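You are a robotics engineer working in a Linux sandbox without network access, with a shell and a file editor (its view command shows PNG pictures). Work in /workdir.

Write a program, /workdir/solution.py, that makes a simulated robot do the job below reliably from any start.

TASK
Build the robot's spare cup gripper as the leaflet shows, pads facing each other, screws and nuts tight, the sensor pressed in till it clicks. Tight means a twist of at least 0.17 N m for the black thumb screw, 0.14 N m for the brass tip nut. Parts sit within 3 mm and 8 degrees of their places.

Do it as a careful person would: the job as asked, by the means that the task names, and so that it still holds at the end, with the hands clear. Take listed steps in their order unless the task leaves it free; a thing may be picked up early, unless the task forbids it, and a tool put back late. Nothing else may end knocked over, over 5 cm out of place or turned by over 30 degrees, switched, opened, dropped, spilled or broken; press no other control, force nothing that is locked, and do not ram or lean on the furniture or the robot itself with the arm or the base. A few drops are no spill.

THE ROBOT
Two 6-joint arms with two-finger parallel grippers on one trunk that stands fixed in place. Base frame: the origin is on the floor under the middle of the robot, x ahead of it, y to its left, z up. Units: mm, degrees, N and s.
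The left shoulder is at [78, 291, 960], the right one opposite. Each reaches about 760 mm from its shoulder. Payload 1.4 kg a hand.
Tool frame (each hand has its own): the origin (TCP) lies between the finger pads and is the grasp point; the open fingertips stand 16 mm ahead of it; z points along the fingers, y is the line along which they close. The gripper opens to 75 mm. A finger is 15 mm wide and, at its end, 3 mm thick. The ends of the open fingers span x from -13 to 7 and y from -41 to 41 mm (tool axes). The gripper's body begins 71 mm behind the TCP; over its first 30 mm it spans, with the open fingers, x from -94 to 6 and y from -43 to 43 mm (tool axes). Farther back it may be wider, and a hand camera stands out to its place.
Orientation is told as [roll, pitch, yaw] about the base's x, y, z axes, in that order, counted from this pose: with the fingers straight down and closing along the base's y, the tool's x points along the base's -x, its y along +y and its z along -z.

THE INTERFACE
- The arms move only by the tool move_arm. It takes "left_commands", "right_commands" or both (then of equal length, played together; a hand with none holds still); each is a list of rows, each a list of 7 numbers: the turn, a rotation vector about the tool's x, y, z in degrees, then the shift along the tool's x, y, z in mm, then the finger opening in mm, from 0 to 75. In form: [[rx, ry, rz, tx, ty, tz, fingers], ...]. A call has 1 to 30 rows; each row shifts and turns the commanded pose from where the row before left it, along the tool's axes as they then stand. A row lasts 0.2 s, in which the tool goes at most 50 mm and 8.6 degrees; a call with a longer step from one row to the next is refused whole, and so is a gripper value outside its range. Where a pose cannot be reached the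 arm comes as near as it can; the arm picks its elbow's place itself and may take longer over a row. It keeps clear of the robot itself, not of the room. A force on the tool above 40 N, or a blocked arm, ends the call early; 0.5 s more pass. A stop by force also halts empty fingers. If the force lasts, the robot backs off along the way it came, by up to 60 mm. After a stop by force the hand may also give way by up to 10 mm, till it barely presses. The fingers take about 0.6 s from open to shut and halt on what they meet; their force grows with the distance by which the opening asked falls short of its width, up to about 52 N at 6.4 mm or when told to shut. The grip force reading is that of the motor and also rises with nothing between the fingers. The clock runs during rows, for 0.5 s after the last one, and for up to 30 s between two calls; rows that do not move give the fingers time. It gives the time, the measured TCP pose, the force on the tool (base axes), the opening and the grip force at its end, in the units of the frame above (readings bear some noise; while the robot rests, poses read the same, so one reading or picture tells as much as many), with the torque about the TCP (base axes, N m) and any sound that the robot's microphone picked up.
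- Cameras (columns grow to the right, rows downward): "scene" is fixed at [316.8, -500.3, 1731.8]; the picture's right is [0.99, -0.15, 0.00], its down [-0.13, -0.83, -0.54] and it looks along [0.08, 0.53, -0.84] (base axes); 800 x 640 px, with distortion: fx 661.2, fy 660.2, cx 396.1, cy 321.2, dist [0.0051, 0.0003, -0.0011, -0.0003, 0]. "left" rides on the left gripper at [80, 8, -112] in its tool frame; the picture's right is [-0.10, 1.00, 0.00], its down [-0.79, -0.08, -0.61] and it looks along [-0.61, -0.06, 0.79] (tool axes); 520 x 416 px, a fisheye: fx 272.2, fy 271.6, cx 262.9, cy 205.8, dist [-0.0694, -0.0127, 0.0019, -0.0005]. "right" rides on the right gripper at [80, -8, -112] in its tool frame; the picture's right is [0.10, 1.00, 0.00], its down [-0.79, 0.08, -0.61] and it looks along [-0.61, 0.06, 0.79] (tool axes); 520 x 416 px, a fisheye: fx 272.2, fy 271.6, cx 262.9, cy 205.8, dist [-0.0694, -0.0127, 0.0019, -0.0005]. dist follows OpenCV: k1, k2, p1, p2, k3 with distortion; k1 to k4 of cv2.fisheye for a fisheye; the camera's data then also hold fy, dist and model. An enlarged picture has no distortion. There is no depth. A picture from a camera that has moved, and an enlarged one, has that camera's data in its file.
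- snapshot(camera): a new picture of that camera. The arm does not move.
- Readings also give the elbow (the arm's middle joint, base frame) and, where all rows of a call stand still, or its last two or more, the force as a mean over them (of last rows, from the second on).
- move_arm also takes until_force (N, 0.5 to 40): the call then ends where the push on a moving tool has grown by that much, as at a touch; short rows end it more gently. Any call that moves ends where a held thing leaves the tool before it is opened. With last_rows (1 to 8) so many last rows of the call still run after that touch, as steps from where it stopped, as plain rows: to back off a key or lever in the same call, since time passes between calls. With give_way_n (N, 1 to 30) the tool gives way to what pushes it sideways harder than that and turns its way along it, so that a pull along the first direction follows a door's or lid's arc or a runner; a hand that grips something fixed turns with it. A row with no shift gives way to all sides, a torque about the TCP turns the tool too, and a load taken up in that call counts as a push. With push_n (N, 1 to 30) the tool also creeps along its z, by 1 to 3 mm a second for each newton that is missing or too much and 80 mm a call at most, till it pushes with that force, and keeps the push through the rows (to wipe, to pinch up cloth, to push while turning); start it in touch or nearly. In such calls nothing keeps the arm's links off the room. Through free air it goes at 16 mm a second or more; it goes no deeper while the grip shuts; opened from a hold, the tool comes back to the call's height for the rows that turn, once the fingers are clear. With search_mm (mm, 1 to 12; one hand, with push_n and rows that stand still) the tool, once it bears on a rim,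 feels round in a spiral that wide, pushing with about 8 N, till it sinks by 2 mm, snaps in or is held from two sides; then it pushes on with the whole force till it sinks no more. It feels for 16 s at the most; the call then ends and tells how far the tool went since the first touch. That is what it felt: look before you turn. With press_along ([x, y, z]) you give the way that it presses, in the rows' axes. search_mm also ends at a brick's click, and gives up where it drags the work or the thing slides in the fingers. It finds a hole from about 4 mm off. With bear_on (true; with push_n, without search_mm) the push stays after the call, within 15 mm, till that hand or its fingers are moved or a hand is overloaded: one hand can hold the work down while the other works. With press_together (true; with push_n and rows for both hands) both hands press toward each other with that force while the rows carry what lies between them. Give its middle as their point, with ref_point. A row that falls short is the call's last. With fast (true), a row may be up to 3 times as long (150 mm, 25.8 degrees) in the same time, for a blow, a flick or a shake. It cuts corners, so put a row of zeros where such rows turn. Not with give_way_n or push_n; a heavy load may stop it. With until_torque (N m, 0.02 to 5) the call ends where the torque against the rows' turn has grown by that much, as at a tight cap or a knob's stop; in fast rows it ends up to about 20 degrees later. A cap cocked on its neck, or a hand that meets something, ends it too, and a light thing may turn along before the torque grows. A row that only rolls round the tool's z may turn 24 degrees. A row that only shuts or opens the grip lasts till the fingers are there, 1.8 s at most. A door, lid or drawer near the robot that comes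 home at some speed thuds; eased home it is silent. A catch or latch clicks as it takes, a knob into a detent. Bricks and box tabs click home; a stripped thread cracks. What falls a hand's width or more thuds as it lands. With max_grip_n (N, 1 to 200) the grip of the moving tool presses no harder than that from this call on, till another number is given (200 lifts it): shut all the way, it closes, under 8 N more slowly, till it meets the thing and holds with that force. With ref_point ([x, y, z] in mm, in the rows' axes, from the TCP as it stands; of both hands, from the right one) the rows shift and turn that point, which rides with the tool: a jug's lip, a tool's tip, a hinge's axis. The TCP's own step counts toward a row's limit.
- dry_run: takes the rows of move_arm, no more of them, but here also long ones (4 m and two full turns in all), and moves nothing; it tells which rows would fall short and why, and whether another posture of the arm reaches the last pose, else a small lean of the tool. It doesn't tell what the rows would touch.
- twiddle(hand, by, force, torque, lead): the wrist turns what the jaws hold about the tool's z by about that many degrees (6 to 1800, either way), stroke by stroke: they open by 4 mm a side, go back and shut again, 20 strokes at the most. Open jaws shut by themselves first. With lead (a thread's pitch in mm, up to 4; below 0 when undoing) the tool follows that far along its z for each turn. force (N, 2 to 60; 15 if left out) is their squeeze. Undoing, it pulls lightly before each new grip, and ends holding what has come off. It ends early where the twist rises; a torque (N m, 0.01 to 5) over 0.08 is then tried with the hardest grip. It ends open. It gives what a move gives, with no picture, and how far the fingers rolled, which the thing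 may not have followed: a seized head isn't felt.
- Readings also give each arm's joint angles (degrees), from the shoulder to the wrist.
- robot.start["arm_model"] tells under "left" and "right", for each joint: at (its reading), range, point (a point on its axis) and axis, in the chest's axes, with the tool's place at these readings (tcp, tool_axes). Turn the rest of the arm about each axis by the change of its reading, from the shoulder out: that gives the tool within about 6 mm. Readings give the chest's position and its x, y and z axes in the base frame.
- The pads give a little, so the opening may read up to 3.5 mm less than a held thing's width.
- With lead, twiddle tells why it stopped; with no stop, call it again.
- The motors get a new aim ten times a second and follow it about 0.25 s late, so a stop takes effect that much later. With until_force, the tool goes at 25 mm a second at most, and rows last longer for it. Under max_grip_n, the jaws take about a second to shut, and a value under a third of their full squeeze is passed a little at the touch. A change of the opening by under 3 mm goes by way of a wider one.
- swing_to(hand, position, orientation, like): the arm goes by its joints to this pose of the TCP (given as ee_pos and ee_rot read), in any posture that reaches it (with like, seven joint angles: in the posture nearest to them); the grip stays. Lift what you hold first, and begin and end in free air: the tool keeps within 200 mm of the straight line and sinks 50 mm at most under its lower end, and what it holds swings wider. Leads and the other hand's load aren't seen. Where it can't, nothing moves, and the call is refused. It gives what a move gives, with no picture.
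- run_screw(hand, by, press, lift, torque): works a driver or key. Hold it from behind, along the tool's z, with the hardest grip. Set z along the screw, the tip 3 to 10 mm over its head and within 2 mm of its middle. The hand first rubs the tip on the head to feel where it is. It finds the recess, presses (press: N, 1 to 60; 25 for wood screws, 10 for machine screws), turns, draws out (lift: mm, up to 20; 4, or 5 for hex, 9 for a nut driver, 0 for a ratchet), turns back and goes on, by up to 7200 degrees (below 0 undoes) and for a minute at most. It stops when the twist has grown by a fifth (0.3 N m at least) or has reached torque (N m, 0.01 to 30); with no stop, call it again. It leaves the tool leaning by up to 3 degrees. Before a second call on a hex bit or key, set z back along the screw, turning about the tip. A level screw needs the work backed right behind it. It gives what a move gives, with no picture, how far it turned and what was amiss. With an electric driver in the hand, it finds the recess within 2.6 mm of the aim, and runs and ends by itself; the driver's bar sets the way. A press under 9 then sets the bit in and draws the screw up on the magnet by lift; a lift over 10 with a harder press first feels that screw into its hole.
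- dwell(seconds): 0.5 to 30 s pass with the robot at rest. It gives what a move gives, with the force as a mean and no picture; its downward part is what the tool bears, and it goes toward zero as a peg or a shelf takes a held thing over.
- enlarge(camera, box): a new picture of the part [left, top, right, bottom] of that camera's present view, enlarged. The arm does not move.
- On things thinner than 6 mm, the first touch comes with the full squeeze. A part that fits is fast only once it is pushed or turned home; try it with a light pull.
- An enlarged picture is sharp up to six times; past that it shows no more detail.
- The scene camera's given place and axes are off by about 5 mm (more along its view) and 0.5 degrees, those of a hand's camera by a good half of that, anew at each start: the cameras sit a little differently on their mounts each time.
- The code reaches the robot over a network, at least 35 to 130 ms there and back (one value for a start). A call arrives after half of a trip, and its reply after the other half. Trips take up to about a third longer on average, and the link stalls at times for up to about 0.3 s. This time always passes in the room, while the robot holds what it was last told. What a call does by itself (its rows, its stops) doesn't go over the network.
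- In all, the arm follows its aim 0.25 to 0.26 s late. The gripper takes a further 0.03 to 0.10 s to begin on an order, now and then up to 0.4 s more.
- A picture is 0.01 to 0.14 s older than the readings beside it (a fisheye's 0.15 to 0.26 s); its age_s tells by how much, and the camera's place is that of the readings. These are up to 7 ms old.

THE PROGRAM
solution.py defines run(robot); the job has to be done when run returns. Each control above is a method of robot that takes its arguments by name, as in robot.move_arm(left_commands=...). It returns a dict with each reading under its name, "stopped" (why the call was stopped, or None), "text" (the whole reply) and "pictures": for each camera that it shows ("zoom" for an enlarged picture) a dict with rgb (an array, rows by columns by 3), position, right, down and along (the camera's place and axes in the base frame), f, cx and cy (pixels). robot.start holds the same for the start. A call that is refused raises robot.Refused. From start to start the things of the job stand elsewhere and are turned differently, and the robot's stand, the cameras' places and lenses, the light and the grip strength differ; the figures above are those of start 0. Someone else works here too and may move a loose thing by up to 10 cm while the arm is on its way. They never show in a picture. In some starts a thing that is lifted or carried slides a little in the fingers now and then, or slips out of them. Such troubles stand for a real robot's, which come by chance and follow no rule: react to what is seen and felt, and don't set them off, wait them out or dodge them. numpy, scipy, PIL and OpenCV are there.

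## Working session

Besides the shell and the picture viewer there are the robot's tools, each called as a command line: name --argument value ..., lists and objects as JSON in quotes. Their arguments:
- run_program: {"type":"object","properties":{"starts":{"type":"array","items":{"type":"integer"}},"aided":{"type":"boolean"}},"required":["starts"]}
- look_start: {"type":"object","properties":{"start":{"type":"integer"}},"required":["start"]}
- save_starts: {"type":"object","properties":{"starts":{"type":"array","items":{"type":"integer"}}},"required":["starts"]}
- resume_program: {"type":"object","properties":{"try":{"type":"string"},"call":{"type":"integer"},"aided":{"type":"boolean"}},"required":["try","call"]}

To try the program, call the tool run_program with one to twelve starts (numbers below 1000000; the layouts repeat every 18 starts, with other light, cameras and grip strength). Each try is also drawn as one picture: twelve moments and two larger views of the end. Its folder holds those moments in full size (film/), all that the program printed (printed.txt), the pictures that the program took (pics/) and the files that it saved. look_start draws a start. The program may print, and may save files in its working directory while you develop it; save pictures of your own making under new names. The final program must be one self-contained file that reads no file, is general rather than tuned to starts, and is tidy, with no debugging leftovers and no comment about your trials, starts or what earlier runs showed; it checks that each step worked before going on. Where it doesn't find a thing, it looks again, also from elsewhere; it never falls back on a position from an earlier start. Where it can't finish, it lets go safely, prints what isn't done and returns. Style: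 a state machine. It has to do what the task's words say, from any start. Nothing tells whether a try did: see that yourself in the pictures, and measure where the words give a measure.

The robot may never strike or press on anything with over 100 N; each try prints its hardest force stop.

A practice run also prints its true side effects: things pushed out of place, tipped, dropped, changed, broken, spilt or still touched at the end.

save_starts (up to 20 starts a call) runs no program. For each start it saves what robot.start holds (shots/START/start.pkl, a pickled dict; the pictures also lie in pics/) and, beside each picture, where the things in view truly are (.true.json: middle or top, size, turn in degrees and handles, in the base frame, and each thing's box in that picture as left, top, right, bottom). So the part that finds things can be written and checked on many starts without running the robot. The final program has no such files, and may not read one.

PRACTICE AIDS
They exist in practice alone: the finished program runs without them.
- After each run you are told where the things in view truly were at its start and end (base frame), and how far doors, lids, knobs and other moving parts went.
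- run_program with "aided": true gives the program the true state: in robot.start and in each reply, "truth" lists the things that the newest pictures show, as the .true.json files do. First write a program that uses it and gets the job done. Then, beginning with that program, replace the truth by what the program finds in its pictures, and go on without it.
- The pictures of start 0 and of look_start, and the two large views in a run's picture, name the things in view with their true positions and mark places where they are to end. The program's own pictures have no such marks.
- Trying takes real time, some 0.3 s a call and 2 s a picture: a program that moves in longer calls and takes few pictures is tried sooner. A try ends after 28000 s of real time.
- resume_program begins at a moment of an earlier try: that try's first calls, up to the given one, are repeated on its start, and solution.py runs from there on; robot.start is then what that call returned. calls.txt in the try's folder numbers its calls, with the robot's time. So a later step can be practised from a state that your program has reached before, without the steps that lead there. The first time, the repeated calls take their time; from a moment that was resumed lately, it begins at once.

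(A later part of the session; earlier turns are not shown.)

```bash
cd /workdir && cat src/m1_geom.py src/m2_kin.py src/m6_arm.py
```

```text
import functools
import itertools

import cv2
import numpy as np
from scipy.spatial import ConvexHull
from scipy.spatial.transform import Rotation


# ----------------------------------------------------------------------------
# Poses: 4 x 4 matrices in mm; angles in degrees
# ----------------------------------------------------------------------------

UP = np.array([0.0, 0.0, 1.0])
FINGERS_DOWN = np.diag([-1.0, 1.0, -1.0])


def norm(v):
    return np.linalg.norm(v, axis=-1)


def unit(v):
    v = np.asarray(v, float)
    return v / np.maximum(norm(v), 1e-12)[..., None]


def wrap(angle, period=360.0):
    return (angle + period / 2) % period - period / 2


def turn(vector):
    return cv2.Rodrigues(np.radians(np.asarray(vector, float)))[0]


def turn_of(matrix):
    return Rotation.from_matrix(matrix).as_rotvec(degrees=True)


def pose(position=(0, 0, 0), axes=None):
    result = np.eye(4)
    result[:3, 3] = position
    if axes is not None:
        result[:3, :3] = axes
    return result


def flat(x=0.0, y=0.0, z=0.0, yaw=0.0):
    return pose((x, y, z), turn((0, 0, yaw)))


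def spin(x=0.0, y=0.0, z=0.0):
    return pose(axes=turn((x, y, z)))


def inv(frame):
    return np.linalg.inv(frame)


def apply(frame, points):
    return np.asarray(points, float) @ frame[:3, :3].T + frame[:3, 3]


def shifted(frame, by):
    return pose(frame[:3, 3] + by, frame[:3, :3])


def step(vector):
    """The pose of a shift (first three numbers) and a turn (last three)."""
    return pose(vector[:3], turn(vector[3:]))


def step_of(frame):
    return np.r_[frame[:3, 3], turn_of(frame[:3, :3])]


def gap(a, b):
    """Distance and angle between two poses."""
    between = step_of(inv(a) @ b)
    return norm(between[:3]), norm(between[3:])


def blend(a, b, share):
    return a @ step(step_of(inv(a) @ b) * share)


def yaw_of(frame):
    return np.degrees(np.arctan2(frame[1, 0] - frame[0, 1], frame[0, 0] + frame[1, 1]))


def tilt_of(frame):
    return np.degrees(np.arccos(np.clip(frame[2, 2], -1, 1)))


def carry_step(frame):
    """The matrix that tells a step of this frame as a step of the frame it is given in."""
    axes = frame[:3, :3]
    return np.block([[axes, np.radians(np.cross(frame[:3, 3], axes.T).T)], [np.zeros((3, 3)), axes]])


def grid(*axes):
    return np.stack(np.meshgrid(*axes, indexing="ij"), -1).reshape(-1, len(axes)).astype(float)


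def span(reach, pitch):
    count = int(np.ceil(reach / pitch))
    return np.linspace(-reach, reach, 2 * count + 1)


def turns(vectors):
    """Many turns at once, as poses."""
    result = np.tile(np.eye(4), (len(vectors), 1, 1))
    result[:, :3, :3] = Rotation.from_rotvec(vectors, degrees=True).as_matrix()
    return result


def orbit(frame, centre, angles):
    """A frame, turned by each of these angles about the vertical through a point."""
    return pose(centre) @ turns(np.outer(angles, UP)) @ pose(-centre) @ frame
from m1_geom import *


# ----------------------------------------------------------------------------
# Kinematics of one arm
# ----------------------------------------------------------------------------

class Chain:
    """Forward and inverse kinematics, from the arm model that the robot reports."""

    MOVING = [0, 1, 3, 4, 5, 6]
    SQUARE = np.array([0.0, 0, 90, 90, 90, 0])

    def __init__(self, model, chest):
        self.limits = np.array(model["range"])[self.MOVING]
        self.zero = np.array(model["at"])[self.MOVING]
        self.points = np.array(model["point"])[self.MOVING] + chest
        self.axes = unit(np.array(model["axis"])[self.MOVING])
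        self.tool = pose(np.add(model["tcp"], chest),
                         Rotation.from_matrix(np.transpose(model["tool_axes"])).as_matrix())
        self.tool, self.points, self.axes = self.forward(self.SQUARE)
        self.zero = self.SQUARE
        self.base = np.r_[self.points[0, :2], self.points[1, 2]]
        self.signs = np.sign([self.axes[0, 2], self.axes[4, 0], self.axes[5, 2]])
        wrist = np.r_[self.points[5, :2], self.points[4, 2]]
        forearm = self.points[3] - self.points[2]
        self.wrist_in_tool = apply(inv(self.tool), wrist)
        self.shoulder_out = self.points[1, 0] - self.points[0, 0]
        self.upper_length = norm(self.points[2] - self.points[1])
        self.fore_length = norm(forearm)
        self.fore_rise = np.arctan2(forearm[2], forearm[0])
        self.wrist_length = self.points[3, 2] - wrist[2]

    def forward(self, joints):
        """The tool's pose, and a point on and the direction of each joint's axis."""
        carried, points, axes = np.eye(4), [], []
        for point, axis, angle in zip(self.points, self.axes, joints - self.zero):
            points.append(apply(carried, point))
            axes.append(carried[:3, :3] @ axis)
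            rotation = turn(axis * angle)
            carried = carried @ pose(point - rotation @ point, rotation)
        return carried @ self.tool, np.array(points), np.array(axes)

    def inverse(self, tools):
        """Joint angles for many tool poses, and the degrees that each has to spare (below 0: out of reach)."""
        tools = np.asarray(tools).reshape(-1, 4, 4)
        wrist = tools[:, :3, :3] @ self.wrist_in_tool + tools[:, :3, 3] - self.base
        heading = np.arctan2(wrist[:, 1], wrist[:, 0])
        out = np.stack([np.cos(heading), np.sin(heading), 0 * heading], 1)
        side = np.stack([-out[:, 1], out[:, 0], 0 * heading], 1)
        along = tools[:, :3, 2]
        lean = np.arctan2((along * out).sum(1), -along[:, 2])
        swing = np.arcsin(np.clip((along * side).sum(1), -1, 1))
        cross_axis = out * np.cos(lean)[:, None] + UP * np.sin(lean)[:, None]
        roll = np.arctan2(-(cross_axis * tools[:, :3, 1]).sum(1), -(cross_axis * tools[:, :3, 0]).sum(1))
        far = norm(wrist[:, :2]) - self.shoulder_out - self.wrist_length * np.sin(lean)
        high = wrist[:, 2] + self.wrist_length * np.cos(lean)
        upper, fore = self.upper_length, self.fore_length
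        cosine = (far ** 2 + high ** 2 - upper ** 2 - fore ** 2) / (2 * upper * fore)
        bend = np.arccos(np.clip(cosine, -1, 1))
        shoulder = np.arctan2(far, high) - np.arctan2(fore * np.sin(bend), upper + fore * np.cos(bend))
        elbow = bend + self.fore_rise
        joints = np.degrees(np.stack([heading * self.signs[0], shoulder, elbow, np.pi - lean - shoulder - elbow,
                                      np.pi / 2 + swing * self.signs[1], roll * self.signs[2]], 1))
        spare = np.minimum(joints - self.limits[:, 0], self.limits[:, 1] - joints).min(1)
        stretch = (upper + fore - np.hypot(far, high)) * 0.6
        return joints, np.minimum(np.minimum(spare, stretch), (norm(wrist[:, :2]) - 110) * 0.5)


class Calibration:
    """Learns where the hand camera truly is at given joint readings, from sightings of the housing.

    Unknowns: a small misplacement before and after each joint, and each joint's offset, sag and gain.
    """

    MASSES = np.array([1.3, 1.0, 0.45, 0.4, 0.6])
    MIDDLE = np.array([0.0, 30, 80, 50, 90, 0])
    PLAY = np.array([0.17, 0.06, 0.06, 0.12, 0.15, 0.15])
    SPREAD = np.r_[[12, 12, 6, 0.8, 0.8, 1.0], np.tile([0.8, 0.8, 0.8, 0.35, 0.35, 0.35], 5),
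                   [3, 3, 3, 0.5, 0.5, 0.5], [1.5, 1.5, 1.5, 3, 3, 3], [0.01, 0.1, 0.2, 0.5, 0.5, 0.5], [0.2] * 6]

    def __init__(self, chain, mount):
        self.chain, self.mount = chain, mount
        self.errors = np.zeros(len(self.SPREAD))
        self.doubt = np.diag(self.SPREAD ** 2)
        self.sightings = []

    def loads(self, joints):
        tool, points, axes = self.chain.forward(joints)
        centres = np.vstack([(points[1:4] + points[2:5]) / 2, points[5], apply(tool, (-44, 0, -90))])
        levers = centres[None] - points[:, None]
        moments = (axes[:, None, 1] * levers[..., 0] - axes[:, None, 0] * levers[..., 1]) * self.MASSES * 9.81e-3
        return np.triu(moments, -1).sum(1)

    def camera(self, joints, with_jacobian=False):
        chain, loads, travel = self.chain, self.loads(joints), (joints - self.MIDDLE) / 60
        links, (offset, sag, gain) = self.errors[:42].reshape(7, 6), self.errors[42:].reshape(3, 6)
        angles = joints - chain.zero + offset + sag * loads + gain * travel
        end = chain.tool @ self.mount
        legs = np.diff(np.vstack([np.zeros(3), chain.points, end[:3, 3]]), axis=0)
        frames, carried = [], np.eye(4)
        for k in range(7):
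            carried = carried @ pose(legs[k] + links[k, :3], turn(links[k, 3:]))
            frames.append(carried)
            carried = carried @ pose(axes=turn(chain.axes[k] * angles[k]) if k < 6 else end[:3, :3])
        if not with_jacobian:
            return carried
        blocks = [carry_step(inv(carried) @ frame) for frame in frames]
        turns = np.stack([block[:, 3:] @ axis for block, axis in zip(blocks, chain.axes)], 1)
        return carried, np.hstack(blocks + [turns, turns * loads, turns * travel])

    def uncertainty(self, joints):
        """The covariance of a step of the predicted camera."""
        jacobian = self.camera(joints, True)[1]
        play = jacobian[:, 42:48] * self.PLAY
        return jacobian @ self.doubt @ jacobian.T + play @ play.T

    def learn(self, joints, camera, covariance):
        self.sightings = [old for old in self.sightings if np.abs(old["joints"] - joints).max() > 6]
        self.sightings.append({"joints": joints, "camera": camera, "covariance": covariance})
        young = len(self.sightings) < 25
        for _ in range(3 if young else 1):
            for sighting in self.sightings if young else self.sightings[-1:]:
                predicted, jacobian = self.camera(sighting["joints"], True)
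                play = jacobian[:, 42:48] * self.PLAY
                sighting.update(jacobian=jacobian, weight=np.linalg.inv(sighting["covariance"] + play @ play.T),
                                target=step_of(inv(predicted) @ sighting["camera"]) + jacobian @ self.errors)
            jacobians, weights, targets = (np.array([sighting[key] for sighting in self.sightings])
                                           for key in ("jacobian", "weight", "target"))
            trust = np.ones(len(targets))
            for _ in range(4):
                weighted = (weights @ jacobians * trust[:, None, None]).reshape(-1, len(self.errors))
                self.doubt = np.linalg.inv(weighted.T @ jacobians.reshape(weighted.shape) + np.diag(self.SPREAD ** -2.0))
                self.errors = self.doubt @ weighted.T @ targets.ravel()
                misses = targets - jacobians @ self.errors
                trust = 1 / (1 + np.einsum("ni,nij,nj->n", misses, weights, misses) / 25)
from m2_kin import *
from m4_parts import *
from m5_vision import *


# ----------------------------------------------------------------------------
# One arm. Tool poses are true ones unless they are called commands.
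# ----------------------------------------------------------------------------

class Setback(Exception):
    """Something did not go as planned; the state machine tries again."""


def camera_of(picture):
    axes = np.transpose([picture["right"], picture["down"], picture["along"]])
    return pose(picture["position"], Rotation.from_matrix(axes).as_matrix())


def box_round(lens, local, smallest):
    """The part of a camera's whole picture that shows these points of the camera's frame."""
    slopes = local[:, :2] / np.maximum(local[:, 2:], 5.0)
    if lens["model"] == "fisheye":
        radius = np.maximum(norm(slopes), 1e-6)
        angle = np.minimum(np.arctan(radius), 1.05)
        slopes = slopes * (angle * np.polyval(np.r_[lens["dist"][::-1], 1], angle ** 2) / radius)[:, None]
    size = np.array(np.shape(lens["rgb"])[1::-1])
    pixels = np.clip(slopes * lens["f"] + (lens["cx"], lens["cy"]), 0, size)
    half = np.minimum(np.maximum(np.ptp(pixels, axis=0), smallest), size) / 2
    centre = np.clip((pixels.min(0) + pixels.max(0)) / 2, half, size - half)
    return [int(round(value)) for value in np.r_[centre - half, centre + half]]


class Arm:
    WIDEST = 75.0
    FOLDED = np.array([0.0, -18, 116, 72, 90, 0])
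    FRICTION = np.array([0.06, 0.26, 0.12, 0.58, 0.52, 0.57])
    LAG = np.array([0, 0, 0, 0.4, 0.4, 0.4])
    ONSET = np.array([0.15, 0.3, 0.3, 0.62, 0.6, 0.62])

    def __init__(self, cell, side):
        start = cell.robot.start
        self.cell, self.side = cell, side
        self.chain = Chain(start["arm_model"][side], np.array(start["chest position"]))
        self.lens = start["pictures"][side]
        self.read(start)
        self.aim = self.reading
        self.asked = self.WIDEST
        self.mount = inv(self.reading) @ camera_of(self.lens)
        self.calibration = Calibration(self.chain, self.mount)
        self.calibrated = False
        self.trim = np.eye(4)
        self.droop = np.zeros(6)
        self.held, self.grasp = None, None
        self.parked = self.FOLDED + (-45, 0, 0, 0, 0, 0)

    def read(self, reply):
        side = self.side
        axes = Rotation.from_euler("xyz", reply[side + "_ee_rot"], degrees=True).as_matrix() @ FINGERS_DOWN
        self.reading = pose(reply[side + "_ee_pos"], axes)
        self.joints = np.array(reply[side + "_joint angles"], float)[Chain.MOVING]
        finer = self.chain.inverse(self.reading)[0][0]
        if np.abs(finer - self.joints).max() < 1:
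            self.joints = finer
        self.force = np.array(reply[side + "_force"], float)
        self.torque = np.array(reply[side + "_wrist_torque"], float)
        self.opening = float(reply[side + "_opening"])

    def tool_at(self, joints):
        return self.trim @ self.calibration.camera(joints) @ inv(self.mount)

    def tool(self):
        return self.tool_at(self.joints)

    def command_for(self, tool):
        command = tool
        for _ in range(3):
            joints = self.chain.inverse(command)[0][0]
            command = tool @ inv(self.tool_at(joints)) @ self.chain.forward(joints)[0]
        return command

    def joints_for(self, tool):
        """The joint angles that come nearest to this tool pose."""
        joints = self.chain.inverse(self.command_for(tool))[0][0]
        return np.clip(joints, self.chain.limits[:, 0] + 1, self.chain.limits[:, 1] - 1)

    def solids(self, tool, opening=None):
        solids = [(jaws_shape(round(self.opening if opening is None else opening)), tool), (wrist_shape(), tool)]
        return solids + ([(self.held.kind.shape, tool @ self.grasp)] if self.held else [])

    def links(self, joints):
        """A rough shape of the arm from its foot to its wrist."""
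        shape, points = Shape("arm"), self.chain.forward(joints)[1]
        points[0, 2] -= 40
        for ends in zip(points[:4], points[1:]):
            shape.hull(np.vstack([end + 36 * grid(*[(-1, 1)] * 3) for end in ends]))
        return shape

    def jaws(self):
        """The jaws as they hide things; pads that press on a part don't hide its sides."""
        return jaws_shape(round(self.opening + (2.6 if self.held else 0)))

    def blockers(self):
        tool = self.tool()
        return [(self.jaws(), tool, 0.8), (wrist_shape(), tool, -3), (self.links(self.joints), np.eye(4), 0)]

    # Moving

    def play(self, commands, rest=1, **options):
        """Send one row for each command. Returns why the arm stopped early, or None."""
        rows = []
        for command in commands:
            for piece in self.line_to(command, 49.0, sharpest=25.5 if "fast" in options else 8.5):
                change, self.aim = step_of(inv(self.aim) @ piece), piece
                rows.append([*map(float, change[3:]), *map(float, change[:3]), self.asked])
        rows += [[0.0] * 6 + [self.asked]] * rest
        for first in range(0, len(rows), 30):
            reply = self.cell.call("move_arm", **{self.side + "_commands": rows[first:first + 30]}, **options)
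            if reply["stopped"] or "out of reach" in reply["text"] or "push_n" in options:
                self.aim = self.reading
                return reply["stopped"]
        return None

    def line_to(self, command, pace=20.0, start=None, sharpest=7.0):
        start = self.aim if start is None else start
        distance, angle = gap(start, command)
        count = int(np.ceil(max(distance / pace, angle / sharpest, 1e-3)))
        return [blend(start, command, (k + 1) / count) for k in range(count)]

    def slide(self, tool, pace=20.0, **options):
        """Go straight to a tool pose."""
        return self.play(self.line_to(self.command_for(tool), pace), **options)

    def shift(self, by, pace=20.0, **options):
        return self.play(self.line_to(shifted(self.aim, by), pace), **options)

    def lead(self, change):
        """How far past their goal the joints have to be sent for friction to let them move by this much."""
        lead = self.FRICTION * np.sign(change)
        for _ in range(12):
            lead = self.FRICTION * np.tanh((change + lead) / self.ONSET)
        return lead

    def steer(self, tool, pace=15.0, free=True, **options):
        """Go straight to a tool pose, allowing for friction and for the droop that moves in free air have shown."""
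        way = self.chain.inverse(self.line_to(self.command_for(tool), pace, self.reading))[0]
        sent = way + self.lead(way - self.joints) + self.droop
        stopped = self.play([self.chain.forward(joints)[0] for joints in sent], **options)
        if free and not stopped:
            self.droop = np.clip(self.droop + 0.2 * (way[-1] - self.joints), -0.5, 0.5)
        return stopped

    def miss(self, tool, points):
        """How far the worst of these points of the tool lies from where it should; height counts less."""
        return norm((apply(tool, points) - apply(self.tool(), points)) * (1, 1, 0.4)).max()

    def settle(self, tool, within=0.7, tries=4, points=((0, 0, 10),), pace=15.0):
        for _ in range(tries):
            if self.miss(tool, points) < within and gap(self.tool(), tool)[1] < max(within, 0.9):
                break
            self.steer(tool, pace, rest=0)

    def circle(self, tool, centre, first, last, sinking=0.0, pace=16.0):
        """Turn a tool pose about the vertical through a point, from one angle to another; the wrist is sent ahead."""
        shares = np.linspace(0, 1, int(abs(last - first) / pace) + 3)
        shares = 0.7 * shares + 0.3 * (0.5 - 0.5 * np.cos(np.pi * shares))
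        tools = orbit(tool, centre, first + (last - first) * shares)
        tools[:, 2, 3] -= sinking * shares
        way = self.chain.inverse([self.command_for(tool) for tool in tools])[0]
        rates = np.gradient(way, axis=0)[1:]
        sent = way[1:] + self.lead(rates) + self.droop
        sent[:-1] += rates[:-1] * self.LAG
        return self.play([self.chain.forward(joints)[0] for joints in sent], rest=2, fast=True)

    def relax(self):
        """Stop pushing on whatever the hand is caught in."""
        self.play([self.chain.forward(self.joints + self.droop)[0]], rest=0)

    def rise(self, height, pace=6.0):
        self.steer(shifted(self.tool(), UP * height), pace, free=False)

    def set_jaws(self, opening, **options):
        self.asked = float(np.clip(opening, 0, self.WIDEST))
        self.play([], rest=2, **options)

    def route(self, goal, height, opening):
        """Joint angles on a way up to this height, across and down to the goal, and the room that it lacks."""
        ladders = []
        for joints in (self.joints, goal):
            tool = self.tool_at(joints)
            rises = np.arange(height - tool[2, 3], 0, -35.0)[::-1]
            ladders.append([joints] + [self.joints_for(shifted(tool, UP * rise)) for rise in rises])
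        up, down = ladders
        count = int(np.ceil(np.abs((down[-1] - up[-1]) / (3, 4, 4, 8, 8, 12)).max() + 1e-3))
        way = up[:-1] + list(np.linspace(up[-1], down[-1], count + 1)) + down[-2::-1]
        tools = [self.tool_at(joints) for joints in way]
        rooms = np.array([self.cell.room(self.solids(tool, opening), 25, self.held) for tool in tools])
        spots = np.array([tool[:3, 3] for tool in tools])
        wanted = np.minimum(22, np.minimum(*(min(rooms[k], 8) - 2 + 0.5 * norm((spots - spots[k])[:, :2]) for k in (0, -1))))
        return way, max(0.0, (wanted - rooms).max())

    def swing(self, goal, opening=None):
        """Go to these joint angles, over whatever stands in the way."""
        self.cell.make_way(self)
        self.asked = self.asked if opening is None else float(min(opening, self.WIDEST))
        widest = self.opening if self.held else max(self.opening, self.asked)
        lowest = min(self.tool()[2, 3], self.tool_at(goal)[2, 3])
        if norm((self.tool() - self.tool_at(goal))[:2, 3]) > 60:
            hanging = self.tool()[2, 3] - min(apply(frame, shape.corners())[:, 2].min() for shape, frame in self.solids(self.tool()))
            lowest = max(lowest, TABLE + RACK.height + 12 + hanging)
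        best = None
        for height in np.r_[lowest, np.arange(lowest + 25, TABLE + 330, 30)]:
            way, lack = self.route(goal, height, widest)
            if best is None or lack < best[1] - 1:
                best = way, lack
            if lack < 1:
                break
        commands = [self.aim]
        for joints in best[0][1:]:
            commands += self.line_to(self.chain.forward(joints)[0], 8.0, commands[-1])
        stopped = self.play(thinned(commands, 32 if self.held else 44), rest=2)
        if gap(self.aim, self.reading)[0] > 12:
            self.aim = self.reading
        if stopped:
            raise Setback("the %s arm was stopped on its way: %s" % (self.side, stopped))

    def travel(self, tool, opening=None, within=2.0):
        if gap(self.tool(), tool)[0] > 80:
            self.trim = np.eye(4)
        self.swing(self.joints_for(tool), opening)
        if within:
            self.settle(tool, within, 2)

    # Looking

    def view(self, points, margin=8.0):
        """An enlarged picture of these points and so much round them."""
        camera = self.tool() @ self.mount
        local = apply(inv(camera), points)
        local = np.vstack([local + corner for corner in grid((-margin, margin), (-margin, margin), (0,))])
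        reply = self.cell.call("enlarge", camera=self.side, box=box_round(self.lens, local, 87))
        return View(reply["pictures"]["zoom"], camera, [(self.jaws(), inv(self.mount), 0.8)])

    def viewpoints(self, target, distances, slants):
        """Tool poses within reach, and their joint angles, from which the camera sees a point past the fingers."""
        heading = np.degrees(np.arctan2(*(target - self.chain.base)[1::-1]))
        lean, swing, roll, distance, slant = grid(np.arange(-30, 76, 15), span(40, 20), span(100, 25), distances, slants).T
        tools = (flat(yaw=heading) @ turns(np.outer(lean, (0, -1, 0))) @ turns(np.outer(swing, (1, 0, 0)))
                 @ turns(np.outer(roll, UP)) @ pose(axes=FINGERS_DOWN))
        seen = self.mount[:3, 3] + distance[:, None] * turns(np.outer(slant, (0, -1, 0)))[:, :3, 2]
        tools[:, :3, 3] = target - np.einsum("nij,nj->ni", tools[:, :3, :3], seen)
        joints, spare = self.chain.inverse(tools)
        usable = (spare > 7) & (joints[:, 2] > 42)
        return tools[usable], joints[usable]


def thinned(commands, pace):
    """Rows as long as allowed along a finely stepped way, with a gentle start and end."""
    kept, last = [], commands[0]
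    left = np.r_[np.cumsum([gap(a, b)[0] for a, b in zip(commands, commands[1:])][::-1])[::-1], 0]
    for k in range(1, len(commands) - 1):
        distance, angle = gap(last, commands[k + 1])
        if angle > 8.4 or distance > min(pace, 16 + 0.5 * min(left[k], left[0] - left[k])):
            last = commands[k]
            kept.append(last)
    return kept + commands[-1:]
```

resume_program --try "018_start104" --call 293 --aided true

```text
start 104: the program ran to its end; ended at 579 s after 230 calls; force stops 0; side effects: none; picture: runs/022_start104/film.png
truly, at the start (base frame, mm): brass pinion middle [375.0, 558.0, 745.0], turned 25.0 degrees; blue cover middle [40.0, 576.0, 755.0], turned -51.0 degrees; jaw rack middle [152.0, 675.0, 786.0], turned -91.0 degrees; steel dowel middle [326.0, 227.0, 759.0], turned -41.0 degrees; white finger middle [200.0, 363.0, 768.0], turned 106.0 degrees; orange pad middle [569.0, 255.0, 762.0], turned 23.0 degrees; grey tip plate middle [499.0, 416.0, 744.0], turned 36.0 degrees; jaw rack middle [345.0, 603.0, 786.0], turned 45.0 degrees; steel dowel middle [364.0, 194.0, 759.0], turned -41.0 degrees; white finger middle [495.0, 259.0, 768.0], turned -36.0 degrees; orange pad middle [598.0, 210.0, 762.0], turned -143.0 degrees; grey tip plate middle [263.0, 336.0, 744.0], turned 22.0 degrees; cup sensor middle [559.0, 404.0, 750.0], turned 53.0 degrees; black thumb screw middle [585.0, 320.0, 758.0], turned -54.0 degrees; brass tip nut middle [484.0, 361.0, 747.0], turned -48.0 degrees; black thumb screw middle [651.0, 338.0, 758.0], turned 101.0 degrees
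truly, at the end (base frame, mm): brass pinion middle [304.0, 445.0, 805.0], turned 45.0 degrees; blue cover middle [304.0, 447.0, 813.0], turned 135.0 degrees; jaw rack middle [317.0, 427.0, 846.0], turned -45.0 degrees; steel dowel middle [353.0, 373.0, 813.0], turned -100.0 degrees; white finger middle [200.0, 363.0, 768.0], turned 106.0 degrees; orange pad middle [569.0, 255.0, 762.0], turned 23.0 degrees; grey tip plate middle [499.0, 416.0, 744.0], turned 36.0 degrees; jaw rack middle [292.0, 465.0, 846.0], turned 135.0 degrees; steel dowel middle [255.0, 519.0, 813.0], turned 57.0 degrees; white finger middle [495.0, 259.0, 768.0], turned -36.0 degrees; orange pad middle [598.0, 210.0, 762.0], turned -143.0 degrees; grey tip plate middle [263.0, 336.0, 744.0], turned 22.0 degrees; cup sensor middle [559.0, 404.0, 750.0], turned 53.0 degrees; black thumb screw middle [585.0, 320.0, 758.0], turned -54.0 degrees; brass tip nut middle [484.0, 361.0, 747.0], turned -48.0 degrees; black thumb screw middle [651.0, 338.0, 758.0], turned 101.0 degrees
Setback: the thumb screw is not where it was seen
Setback: the thumb screw is not where it was seen
Setback: the thumb screw is not where it was seen
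Setback: the thumb screw is not where it was seen
seated 6 real 283
```

```bash
cd /workdir && cat src/m3_shapes.py src/m4_parts.py
```

```text
from m1_geom import *


# ----------------------------------------------------------------------------
# Shapes: edges to match in pictures, convex blocks that hide edges and need clearance
# ----------------------------------------------------------------------------

def rect(x0, x1, y0, y1, radius=0.0):
    corners = [(x1, y1), (x0, y1), (x0, y0), (x1, y0)]
    if not radius:
        return np.array(corners, float)
    arcs = []
    for k, (corner, inward) in enumerate(zip(corners, [(-1, -1), (1, -1), (1, 1), (-1, 1)])):
        angles = np.radians(np.linspace(0, 90, 7) + 90 * k)
        arcs.append(corner + radius * (np.array(inward) + np.c_[np.cos(angles), np.sin(angles)]))
    return np.vstack(arcs)


def square(side, x=0.0, y=0.0):
    return rect(x - side / 2, x + side / 2, y - side / 2, y + side / 2)


def circle(radius, x=0.0, y=0.0, count=60):
    angles = np.linspace(0, 2 * np.pi, count, endpoint=False)
    return np.c_[x + radius * np.cos(angles), y + radius * np.sin(angles)]


def raised(outline, z):
    return np.c_[outline, np.full(len(outline), float(z))]


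class Shape:
    def __init__(self, name):
        self.name = name
        self.paths, self.barrels, self.blocks = [], [], []
        self.cache = {}

    def line(self, *points):
        self.paths.append(np.array(points, float))

    def rim(self, outline, z):
        self.line(*raised(np.vstack([outline, outline[:1]]), z))

    def uprights(self, outline, z0, z1):
        for x, y in outline:
            self.line((x, y, z0), (x, y, z1))

    def hull(self, points):
        hull = ConvexHull(points)
        self.blocks.append((hull.points[hull.vertices], np.unique(hull.equations.round(5), axis=0)))

    def block(self, outline, z0, z1, top=None):
        self.hull(np.vstack([raised(outline, z0), raised(outline if top is None else top, z1)]))

    def box(self, outline, z0, z1):
        self.block(outline, z0, z1)
        self.rim(outline, z0)
        self.rim(outline, z1)
        self.uprights(outline, z0, z1)

    def pierced(self, outer, inner, z0, z1):
        """Four blocks round a rectangular opening."""
        low, high = inner.min(0), inner.max(0)
        for axis in (0, 1):
            for clamp, limit in ((np.minimum, low[axis]), (np.maximum, high[axis])):
                part = outer.copy()
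                part[:, axis] = clamp(part[:, axis], limit)
                self.block(part, z0, z1)

    def barrel(self, radius, z0, z1, x=0.0, y=0.0):
        self.barrels.append((np.array([x, y]), radius, z0, z1))
        self.block(circle(radius, x, y, 20), z0, z1)

    def cone(self, r0, z0, r1, z1):
        self.block(circle(r0, count=20), z0, z1, circle(r1, count=20))
        self.rim(circle(r1), z1)

    def add(self, other, place):
        """Take in the edges and blocks of another shape; place may mirror it."""
        for path in other.paths:
            self.line(*apply(place, path))
        for points, _ in other.blocks:
            self.hull(apply(place, points))

    def corners(self):
        if "corners" not in self.cache:
            self.cache["corners"] = np.vstack([points for points, _ in self.blocks])
        return self.cache["corners"]

    def ball(self):
        """The centre and radius of a ball that holds the shape."""
        if "ball" not in self.cache:
            centre = (self.corners().min(0) + self.corners().max(0)) / 2
            self.cache["ball"] = centre, norm(self.corners() - centre).max()
        return self.cache["ball"]

    def cloud(self):
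        """Points along the edges of all blocks."""
        if "cloud" not in self.cache:
            strands = [self.corners()]
            for points, planes in self.blocks:
                touching = (np.abs(points @ planes[:, :3].T + planes[:, 3]) < 0.01).astype(int)
                for a, b in zip(*np.nonzero(np.triu(touching @ touching.T, 1) > 1)):
                    count = min(int(norm(points[a] - points[b]) / 7), 20)
                    strands.append(np.linspace(points[a], points[b], count + 2)[1:-1])
            points = np.vstack(strands)
            self.cache["cloud"] = points[np.unique((points / 2).round(), axis=0, return_index=True)[1]]
        return self.cache["cloud"]

    def planes(self):
        if "planes" not in self.cache:
            sizes = [len(planes) for _, planes in self.blocks]
            self.cache["planes"] = (np.vstack([planes for _, planes in self.blocks]).astype(np.float32),
                                    np.cumsum([0] + sizes[:-1]))
        return self.cache["planes"]

    def distance(self, points):
        """A lower bound on how far each point lies outside; below 0 inside."""
        planes, firsts = self.planes()
        heights = np.asarray(points, np.float32) @ planes[:, :3].T + planes[:, 3]
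        return np.maximum.reduceat(heights, firsts, axis=-1).min(-1)

    def hides(self, points, eye, grow):
        """Which of the points this shape, grown by so much, hides from the eye."""
        planes, firsts = self.planes()
        heights = points.astype(np.float32) @ planes[:, :3].T + (planes[:, 3] - np.float32(grow))
        rates = (planes[:, :3] @ eye + planes[:, 3] - grow).astype(np.float32) - heights
        rates[np.abs(rates) < 1e-6] = 1e-6
        crossing = -heights / rates
        enter = np.maximum.reduceat(np.where(rates < 0, crossing, 0), firsts, axis=1)
        leave = np.minimum.reduceat(np.where(rates > 0, crossing, 1), firsts, axis=1)
        return (np.maximum(enter, 0) < np.minimum(leave, 1)).any(1)

    def edge_points(self, eye, spacing):
        """Points on the edges that the eye sees, their directions and the number of their edge."""
        spacing = 2 ** (round(2 * np.log2(spacing)) / 2)
        if spacing not in self.cache:
            self.cache[spacing] = [along_path(path, spacing) for path in self.paths]
        strands = list(self.cache[spacing])
        for centre, radius, z0, z1 in self.barrels:
            away = eye[:2] - centre
            opening = np.arccos(min(1.0, radius / max(norm(away), 1e-6)))
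            for angle in np.arctan2(away[1], away[0]) + np.array([opening, -opening]):
                x, y = centre + radius * np.array([np.cos(angle), np.sin(angle)])
                strands.append(along_path(np.array([(x, y, z0), (x, y, z1)]), spacing))
        points = np.vstack([strand[0] for strand in strands])
        directions = np.vstack([strand[1] for strand in strands])
        numbers = np.repeat(np.arange(len(strands)), [len(strand[0]) for strand in strands])
        across = norm(np.cross(directions, unit(points - eye)))
        seen = (np.arange(len(points)) * 0.618 % 1 < across + 0.1) & (across > 0.15)
        seen[seen] = ~self.hides(points[seen], eye, -0.06)
        return points[seen], directions[seen], numbers[seen]


def along_path(path, spacing):
    legs = np.diff(path, axis=0)
    ends = np.r_[0, np.cumsum(norm(legs))]
    count = max(int(round(ends[-1] / spacing)), 8 if len(path) > 8 else 1)
    at = (np.arange(count) + 0.5) * ends[-1] / count
    leg = np.searchsorted(ends, at) - 1
    directions = unit(legs)[leg]
    return path[leg] + directions * (at - ends[leg])[:, None], directions


def clearance(shape, frame, other, other_frame, enough):
    """The room between two shapes, as far as it is less than enough."""
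    between = inv(frame) @ other_frame
    (centre, radius), (other_centre, other_radius) = shape.ball(), other.ball()
    if norm(apply(between, other_centre) - centre) > radius + other_radius + enough:
        return enough
    room = enough
    for solid, probe, place in ((shape, other, between), (other, shape, inv(between))):
        centre, radius = probe.ball()
        if solid.distance(apply(place, centre)) > radius + enough:
            return enough
        points = apply(place, probe.cloud())
        near = ((points > solid.corners().min(0) - enough) & (points < solid.corners().max(0) + enough)).all(1)
        if near.any():
            room = min(room, float(solid.distance(points[near]).min()))
    return room


def hidden(points, eye, shape, frame, grow=0.0):
    """Which of the points a placed shape hides from the eye."""
    centre, radius = shape.ball()
    result = np.zeros(len(points), bool)
    rays, towards = unit(points - eye), apply(frame, centre) - eye
    near = towards @ towards - np.maximum(rays @ towards, 0) ** 2 < (radius + grow) ** 2
    if near.any():
        back = inv(frame)
        result[near] = shape.hides(apply(back, points[near]), apply(back, eye), grow)
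    return result
from m3_shapes import *


# ----------------------------------------------------------------------------
# The kit. A part's origin lies at its foot, on the axis that it goes in along; x points to the housing's middle.
# ----------------------------------------------------------------------------

TABLE = 740.0
HOUSING_HEIGHT = 70.0


def housing_shape():
    shape, outer, pocket = Shape("housing"), rect(-114, 114, -28, 28, 8), rect(-78, 78, -19.5, 19.5)
    for outline, z in ((outer, 0), (outer, -37), (pocket, 0), (pocket, -9.75)):
        shape.rim(outline, z)
    shape.pierced(outer, pocket, -9.75, 0)
    shape.block(outer, -37, -9.75)
    for side in (1, -1):
        shape.rim(circle(3.4, 102 * side), 0)
        shape.rim(circle(3.2, 86 * side, -17 * side), 0)
    shape.block(square(6), -9.75, -2.4)
    shape.rim(square(6), -2.4)
    shape.rim(square(4), -0.9)
    shape.block(circle(28, count=12), -61, -37)
    shape.block(circle(40, count=16), -61, -53)
    shape.box(rect(-89.3, 89.3, -59.2, 59.2), -70, -61)
    for x, y in grid((-78, 78), (-48, 48)):
        shape.rim(circle(4.3, x, y), -59.5)
    return shape


def pinion_shape():
    shape, bore = Shape("pinion"), square(6.5)
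    angles = np.radians(np.arange(16)[:, None] * 22.5 + [-8.9, -3, 3, 8.9]).ravel()
    teeth = np.c_[np.cos(angles), np.sin(angles)] * np.tile([8.62, 10.2, 10.2, 8.62], 16)[:, None]
    shape.rim(teeth, 9)
    shape.rim(bore, 9)
    shape.rim(bore, 0)
    shape.pierced(circle(8.6, count=16), bore, 0, 9)
    return shape


def rack_shape():
    shape = Shape("jaw rack")
    shape.box(rect(-11, 82, 9.9, 18.9), 0.3, 9.7)
    shape.box(rect(-10.9, 10.5, -9.3, 9.9), 0.3, 9.7)
    for side, z0, z1, z2 in ((16, 9.7, 16.8, 18.2), (11.9, 18.2, 79.5, 81)):
        shape.box(square(side), z0, z1)
        shape.block(square(side), z1, z2, square(side - 2))
        shape.rim(square(side - 2), z2)
    shape.barrel(2.6, 81, 91)
    shape.cone(2.6, 91, 1.7, 93)
    return shape


def dowel_shape():
    shape = Shape("dowel")
    shape.barrel(3, 2, 24)
    shape.cone(3, 24, 2, 26)
    shape.cone(3, 2, 2, 0)
    return shape


def cover_shape():
    shape, outer = Shape("cover"), rect(-114, 114, -28, 28, 8)
    shape.rim(outer, 0.2)
    shape.rim(outer, 6)
    shape.rim(circle(5), 6)
    for side in (1, -1):
        window = side * rect(42, 74, -8.4, 8.4)
        shape.rim(window, 6)
        shape.rim(window, 0.2)
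        shape.rim(circle(3.4, 102 * side), 6)
        shape.rim(circle(3.25, 86 * side, -17 * side), 6)
        shape.pierced(side * np.maximum(outer, (0, -28)), window, 0, 6)
    return shape


def screw_shape():
    shape = Shape("thumb screw")
    for radius, z0, z1 in ((2.65, 0.6, 14), (5.95, 14, 25), (11.8, 25, 35)):
        shape.barrel(radius, z0, z1)
        shape.rim(circle(radius), z0)
    shape.cone(11.8, 35, 10.75, 36)
    return shape


def sensor_shape():
    shape = Shape("sensor")
    for radius, z0, z1 in ((4.6, 0, 5), (11, 5, 16.8)):
        shape.barrel(radius, z0, z1)
        shape.rim(circle(radius), z0)
    shape.cone(11, 16.8, 9.55, 19)
    shape.rim(circle(6.55), 19)
    return shape


def finger_shape():
    shape, outer, bore = Shape("finger"), rect(-9.9, 17, -11.85, 11.85), square(12.7)
    half = np.array([(-9.9, 11.85), (17, 11.85), (17, 4.55), (14.5, 4.55), (14.5, 8), (9.95, 8)])
    shape.rim(np.vstack([half, half[::-1] * (1, -1)]), 56)
    shape.rim(bore, 56)
    shape.rim(bore, 0)
    shape.rim(outer, 0)
    shape.uprights(outer, 0, 56)
    shape.line((17, 4.55, 56), (17, 4.55, 11.2), (17, -4.55, 11.2), (17, -4.55, 56))
    shape.pierced(rect(-9.9, 9.95, -11.85, 11.85), bore, 0, 56)
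    shape.block(rect(9, 17, -11.85, 11.85), 0, 11.2)
    for side in (1, -1):
        shape.block(rect(9, 17, 8 * side, 11.85 * side), 0, 56)
        shape.block(rect(14.5, 17, 4.55 * side, 11.85 * side), 0, 56)
    return shape


def pad_shape():
    shape, face = Shape("pad"), np.array([(0, 15.9), (7.35, 15.9), (3.9, 0), (7.35, -15.9), (0, -15.9)])
    shape.rim(face, 0)
    shape.rim(face, 45)
    shape.uprights(face, 0, 45)
    for side in (1, -1):
        shape.block(np.vstack([face[:3], [(0, -0.2), (3.9, -0.2)]]) * (1, side), 0, 45)
    shape.box(rect(-7.35, -3.8, -7.57, 7.57), 0.8, 44.2)
    shape.box(rect(-4, 0.1, -4.05, 4.05), 0.8, 44.2)
    return shape


def plate_shape():
    shape, outer, bore = Shape("tip plate"), rect(-10, 20, -12, 12, 3), square(13)
    for outline, z in itertools.product((outer, bore), (0, 9)):
        shape.rim(outline, z)
    for x, y in grid((-7, 17), (-9, 9)):
        shape.barrels.append((np.array([x, y]), 3, 0, 9))
    shape.pierced(outer, bore, 0, 9)
    return shape


def nut_shape():
    shape = Shape("tip nut")
    for radius, z0, z1 in ((8.2, 0, 4.1), (10.8, 4.1, 12.8)):
        shape.barrel(radius, z0, z1)
        shape.rim(circle(radius), z0)
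    shape.cone(10.8, 12.8, 10.1, 13.7)
    shape.rim(circle(3.95), 13.7)
    shape.rim(circle(3.95), 0)
    return shape


@functools.lru_cache(None)
def jaws_shape(opening):
    """The robot's own fingers, in the tool's frame."""
    jaw, tip = Shape("jaw"), [(5.7, 0, 15.8), (5.7, 2.85, 15.8), (-5.35, 2.85, 16), (-5.35, 0, 16)]
    waist = [(6, 0, 3.1), (6, 7.75, -12.35), (-24.4, 7.75, -12.35), (-16.9, 0, 3.1)]
    root = [(6, 3.2, -50), (6, 23.4, -50), (-52, 23.4, -50), (-57.5, 2.95, -42)]
    jaw.line(root[3], waist[3], tip[3], tip[0], tip[1], waist[1], root[1])
    jaw.hull(tip + waist)
    jaw.hull(waist + root)
    jaw.hull(root + list(grid((6, -80), (3, 25), (-54,))))
    jaw.hull(grid((6, -94), (2, 25), (-54, -72)))
    shape = Shape("jaws")
    shape.add(jaw, flat(y=opening / 2))
    shape.add(jaw, np.diag([1.0, -1, 1, 1]) @ flat(y=opening / 2))
    shape.hull(grid((7, -94), (-48, 48), (-64, -100)))
    return shape


@functools.lru_cache(None)
def wrist_shape():
    """What rides behind the fingers: the motors, and the camera on its stalk."""
    shape = Shape("wrist")
    shape.block(circle(31, -44, count=8), -140, -100)
    shape.block(circle(48, -44, count=8), -205, -135)
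    shape.block(rect(-20, 85, -14, 14), -134, -116)
    shape.hull([(x, y, z) for x, z in ((90, -102), (68, -119), (85, -142), (108, -124)) for y in (-23, 23)])
    return shape


def board_shape():
    shape, outer = Shape("board"), rect(-125, 125, -60, 60, 3)
    shape.block(outer, 0, 16)
    shape.rim(outer, 0)
    for outline in [outer] + BOARD_HOLES:
        shape.rim(outline, 16)
    return shape


def cradle_shape():
    shape = Shape("cradle")
    shape.block(rect(-100, 100, -8, 8), -12, -0.5)
    for x in (-30, 30):
        shape.block(rect(x - 5, x + 5, -34, 34), -12, -0.5)
    return shape


def leaflet_shape():
    shape = Shape("leaflet")
    face = [(-211, 0, 2), (211, 0, 2), (211, -151.5, 264), (-211, -151.5, 264)]
    shape.line(*face, face[0])
    shape.hull(face + [(x, y - 5, z - 2) for x, y, z in face])
    shape.block(rect(-211, 211, -190, -5), 0, 2)
    return shape


class Kind:
    """One sort of part.

    colour: its hue against the table's, how far that may stray, and its darkest and lightest tone.
    turns: how many turns about its axis look alike (0: it is round). flips: it looks alike upside down.
    grips: for each, the point that the pads close on, their heading, the width, and how far behind
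    the fingertips that point may lie.
    """

    def __init__(self, shape, count, weight_centre, colour, grips, turns=1, flips=False):
        self.name, self.shape, self.count, self.colour, self.grips = shape.name, shape, count, colour, grips
        self.weight_centre = np.array(weight_centre, float)
        self.height = shape.corners()[:, 2].max()
        self.round = turns == 0
        self.turns = turns
        self.alike = [flat(yaw=yaw) for yaw in np.arange(0, 360, 360 / (turns or 24))]
        if flips:
            self.alike += [turned @ flat(z=self.height) @ spin(x=180) for turned in self.alike]
        self.alike = np.array(self.alike)

    def rests(self):
        """The poses in which it can lie on a level face, centred over the origin, each with its angle of tipping."""
        corners, rests = self.shape.corners(), []
        for down in np.vstack([-UP, UP, np.unique(ConvexHull(corners).equations[:, :3].round(3), axis=0)]):
            down = unit((norm(down[:2]), 0, down[2]) if self.round or self.turns > 2 else down)
            axis = np.cross(down, -UP)
            frame = spin(*unit(axis if norm(axis) > 1e-6 else (0, 1, 0)) * np.degrees(np.arccos(-down[2])))
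            points, weight = apply(frame, corners), apply(frame, self.weight_centre)
            floor = points[:, 2].min()
            foot = cv2.convexHull(points[points[:, 2] < floor + 0.9, :2].astype(np.float32))
            tipping = np.degrees(np.arctan2(cv2.pointPolygonTest(foot, tuple(weight[:2]), True), weight[2] - floor))
            if not rests or tipping > 10 and all((self.alike[:, :3, :3] @ rest[2, :3] @ down).min() > -0.99 for rest, _ in rests):
                rests.append((shifted(frame, -np.r_[apply(frame, self.shape.ball()[0])[:2], floor]), tipping))
        return rests

    def yaws(self, rest, pitch):
        """The turns of a resting part about the vertical that differ from one another."""
        if abs(rest[2, 2]) < 0.99:
            return np.arange(0, 360, pitch)
        return np.arange(0, 360 / self.turns if self.turns else 1, pitch)

    def nearest(self, frame, other):
        """Of the poses that look like frame, the one that is turned least from the other."""
        choices = frame @ self.alike
        best = choices[np.argmax(np.einsum("nij,ij->n", choices[:, :3, :3], other[:3, :3]))]
        return best @ flat(yaw=yaw_of(inv(best) @ other)) if self.round else best


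DOWEL_HOLES = [(100, 30), (50, 30)]
BOARD_HOLES = ([circle(3.5, *spot) for spot in DOWEL_HOLES + [(100, -32), (40, -32)]] + [circle(5.5, -20, -32)]
               + [rect(x - 8.2, x + 8.2, y - 16.5, y + 16.5) for x, y in ((-35, 30), (-95, 5))])
BRASS, ORANGE, BLUE, WOOD = (92, 25, -9, 9), (55, 25, -9, 9), (222, 20, -9, 9), (105, 35, 0.3, 9)
STEEL, WHITE, GREY, BLACK = (217, 45, -9, 9), (217, 45, -0.1, 9), (217, 45, -0.8, 1), (265, 95, -9, 0.35)

HOUSING, CRADLE, LEAFLET = housing_shape(), cradle_shape(), leaflet_shape()
BOARD = Kind(board_shape(), 1, (0, 0, 8), WOOD, [])
PINION = Kind(pinion_shape(), 1, (0, 0, 4.5), BRASS,
              [((0, 0, 5.5), heading, 20, (3.5, 2)) for heading in (0, 22.5, 45, 67.5)], turns=4, flips=True)
RACK = Kind(rack_shape(), 2, (12.5, 5, 23.5), STEEL, [((0, 0, z), heading, 12, (9,)) for z in (68, 45) for heading in (0, 90)])
DOWEL = Kind(dowel_shape(), 2, (0, 0, 13), STEEL, [((0, 0, 21), 0, 6, (6, 3, 0, -2))], turns=0, flips=True)
COVER = Kind(cover_shape(), 1, (0, 0, 3), BLUE, [((x, 0, 3.5), 0, 56, (6, 3, 1.5, 0)) for x in (0, 12, 24)], turns=2)
SCREW = Kind(screw_shape(), 2, (0, 0, 25), BLACK, [((0, 0, 30.5), 0, 24, (3, 1.5))], turns=0)
SENSOR = Kind(sensor_shape(), 1, (0, 0, 11.5), BLACK, [((0, 0, 12), 0, 22, (6, 4))], turns=0)
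FINGER = Kind(finger_shape(), 2, (3, 0, 27), WHITE,
              [((3.5, 0, z), heading, width, (9, 5)) for z in (44, 28, 12) for heading, width in ((0, 24), (90, 27))])
PAD = Kind(pad_shape(), 2, (0.5, 0, 22.5), ORANGE, [((3.7, 0, 34), 0, 32, (9, 4, 0))], flips=True)
PLATE = Kind(plate_shape(), 2, (6.5, 0, 4.5), GREY,
             [((5, 0, 4.5), heading, width, (2.5, 1)) for heading, width in ((0, 24), (90, 30))], flips=True)
NUT = Kind(nut_shape(), 2, (0, 0, 7.5), BRASS, [((0, 0, 9), 0, 22, (6, 4, 2))], turns=0)
KINDS = [PINION, RACK, DOWEL, COVER, SCREW, SENSOR, FINGER, PAD, PLATE, NUT]
THREADED = [SCREW, NUT]


class Seat:
    """Where one part goes: its place on the housing, or on the part in another seat.

    entries: the heights over that place at which it has to pass an opening or a pin, the highest first.
    """

    def __init__(self, kind, place, entries, base=None):
        self.kind, self.place, self.entries, self.base = kind, place, entries, base
        self.part, self.fastened = None, kind not in (SCREW, SENSOR, NUT)

    def home(self, housing):
        """Where the part belongs, with the racks in their places."""
        return (self.base.home(housing) if self.base else housing) @ self.place

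    def frame(self, housing):
        return (self.base.part.frame if self.base else housing) @ self.place


def leaflet_steps():
    """The seats, step by step as the leaflet lists them; within a step the order is free."""
    ends = flat(), flat(yaw=180)
    racks = [Seat(RACK, end @ flat(-58, -0.1, -10), [10]) for end in ends]
    fingers = [Seat(FINGER, flat(z=18.2), [75, 63], rack) for rack in racks]
    return [[Seat(PINION, flat(z=-9.8), [9])],
            racks,
            [Seat(DOWEL, end @ flat(-86, 17, -10), [10]) for end in ends],
            [Seat(COVER, flat(), [83, 71, 16])],
            [Seat(SCREW, end @ flat(-102, 0, -8), [14]) for end in ends],
            [Seat(SENSOR, flat(z=1), [5])],
            fingers,
            [Seat(PAD, flat(17.3, 0, 11.2), [45], finger) for finger in fingers],
            [Seat(PLATE, flat(z=74.2), [19, 7], rack) for rack in racks],
            [Seat(NUT, flat(z=83.2), [10], rack) for rack in racks]]
```

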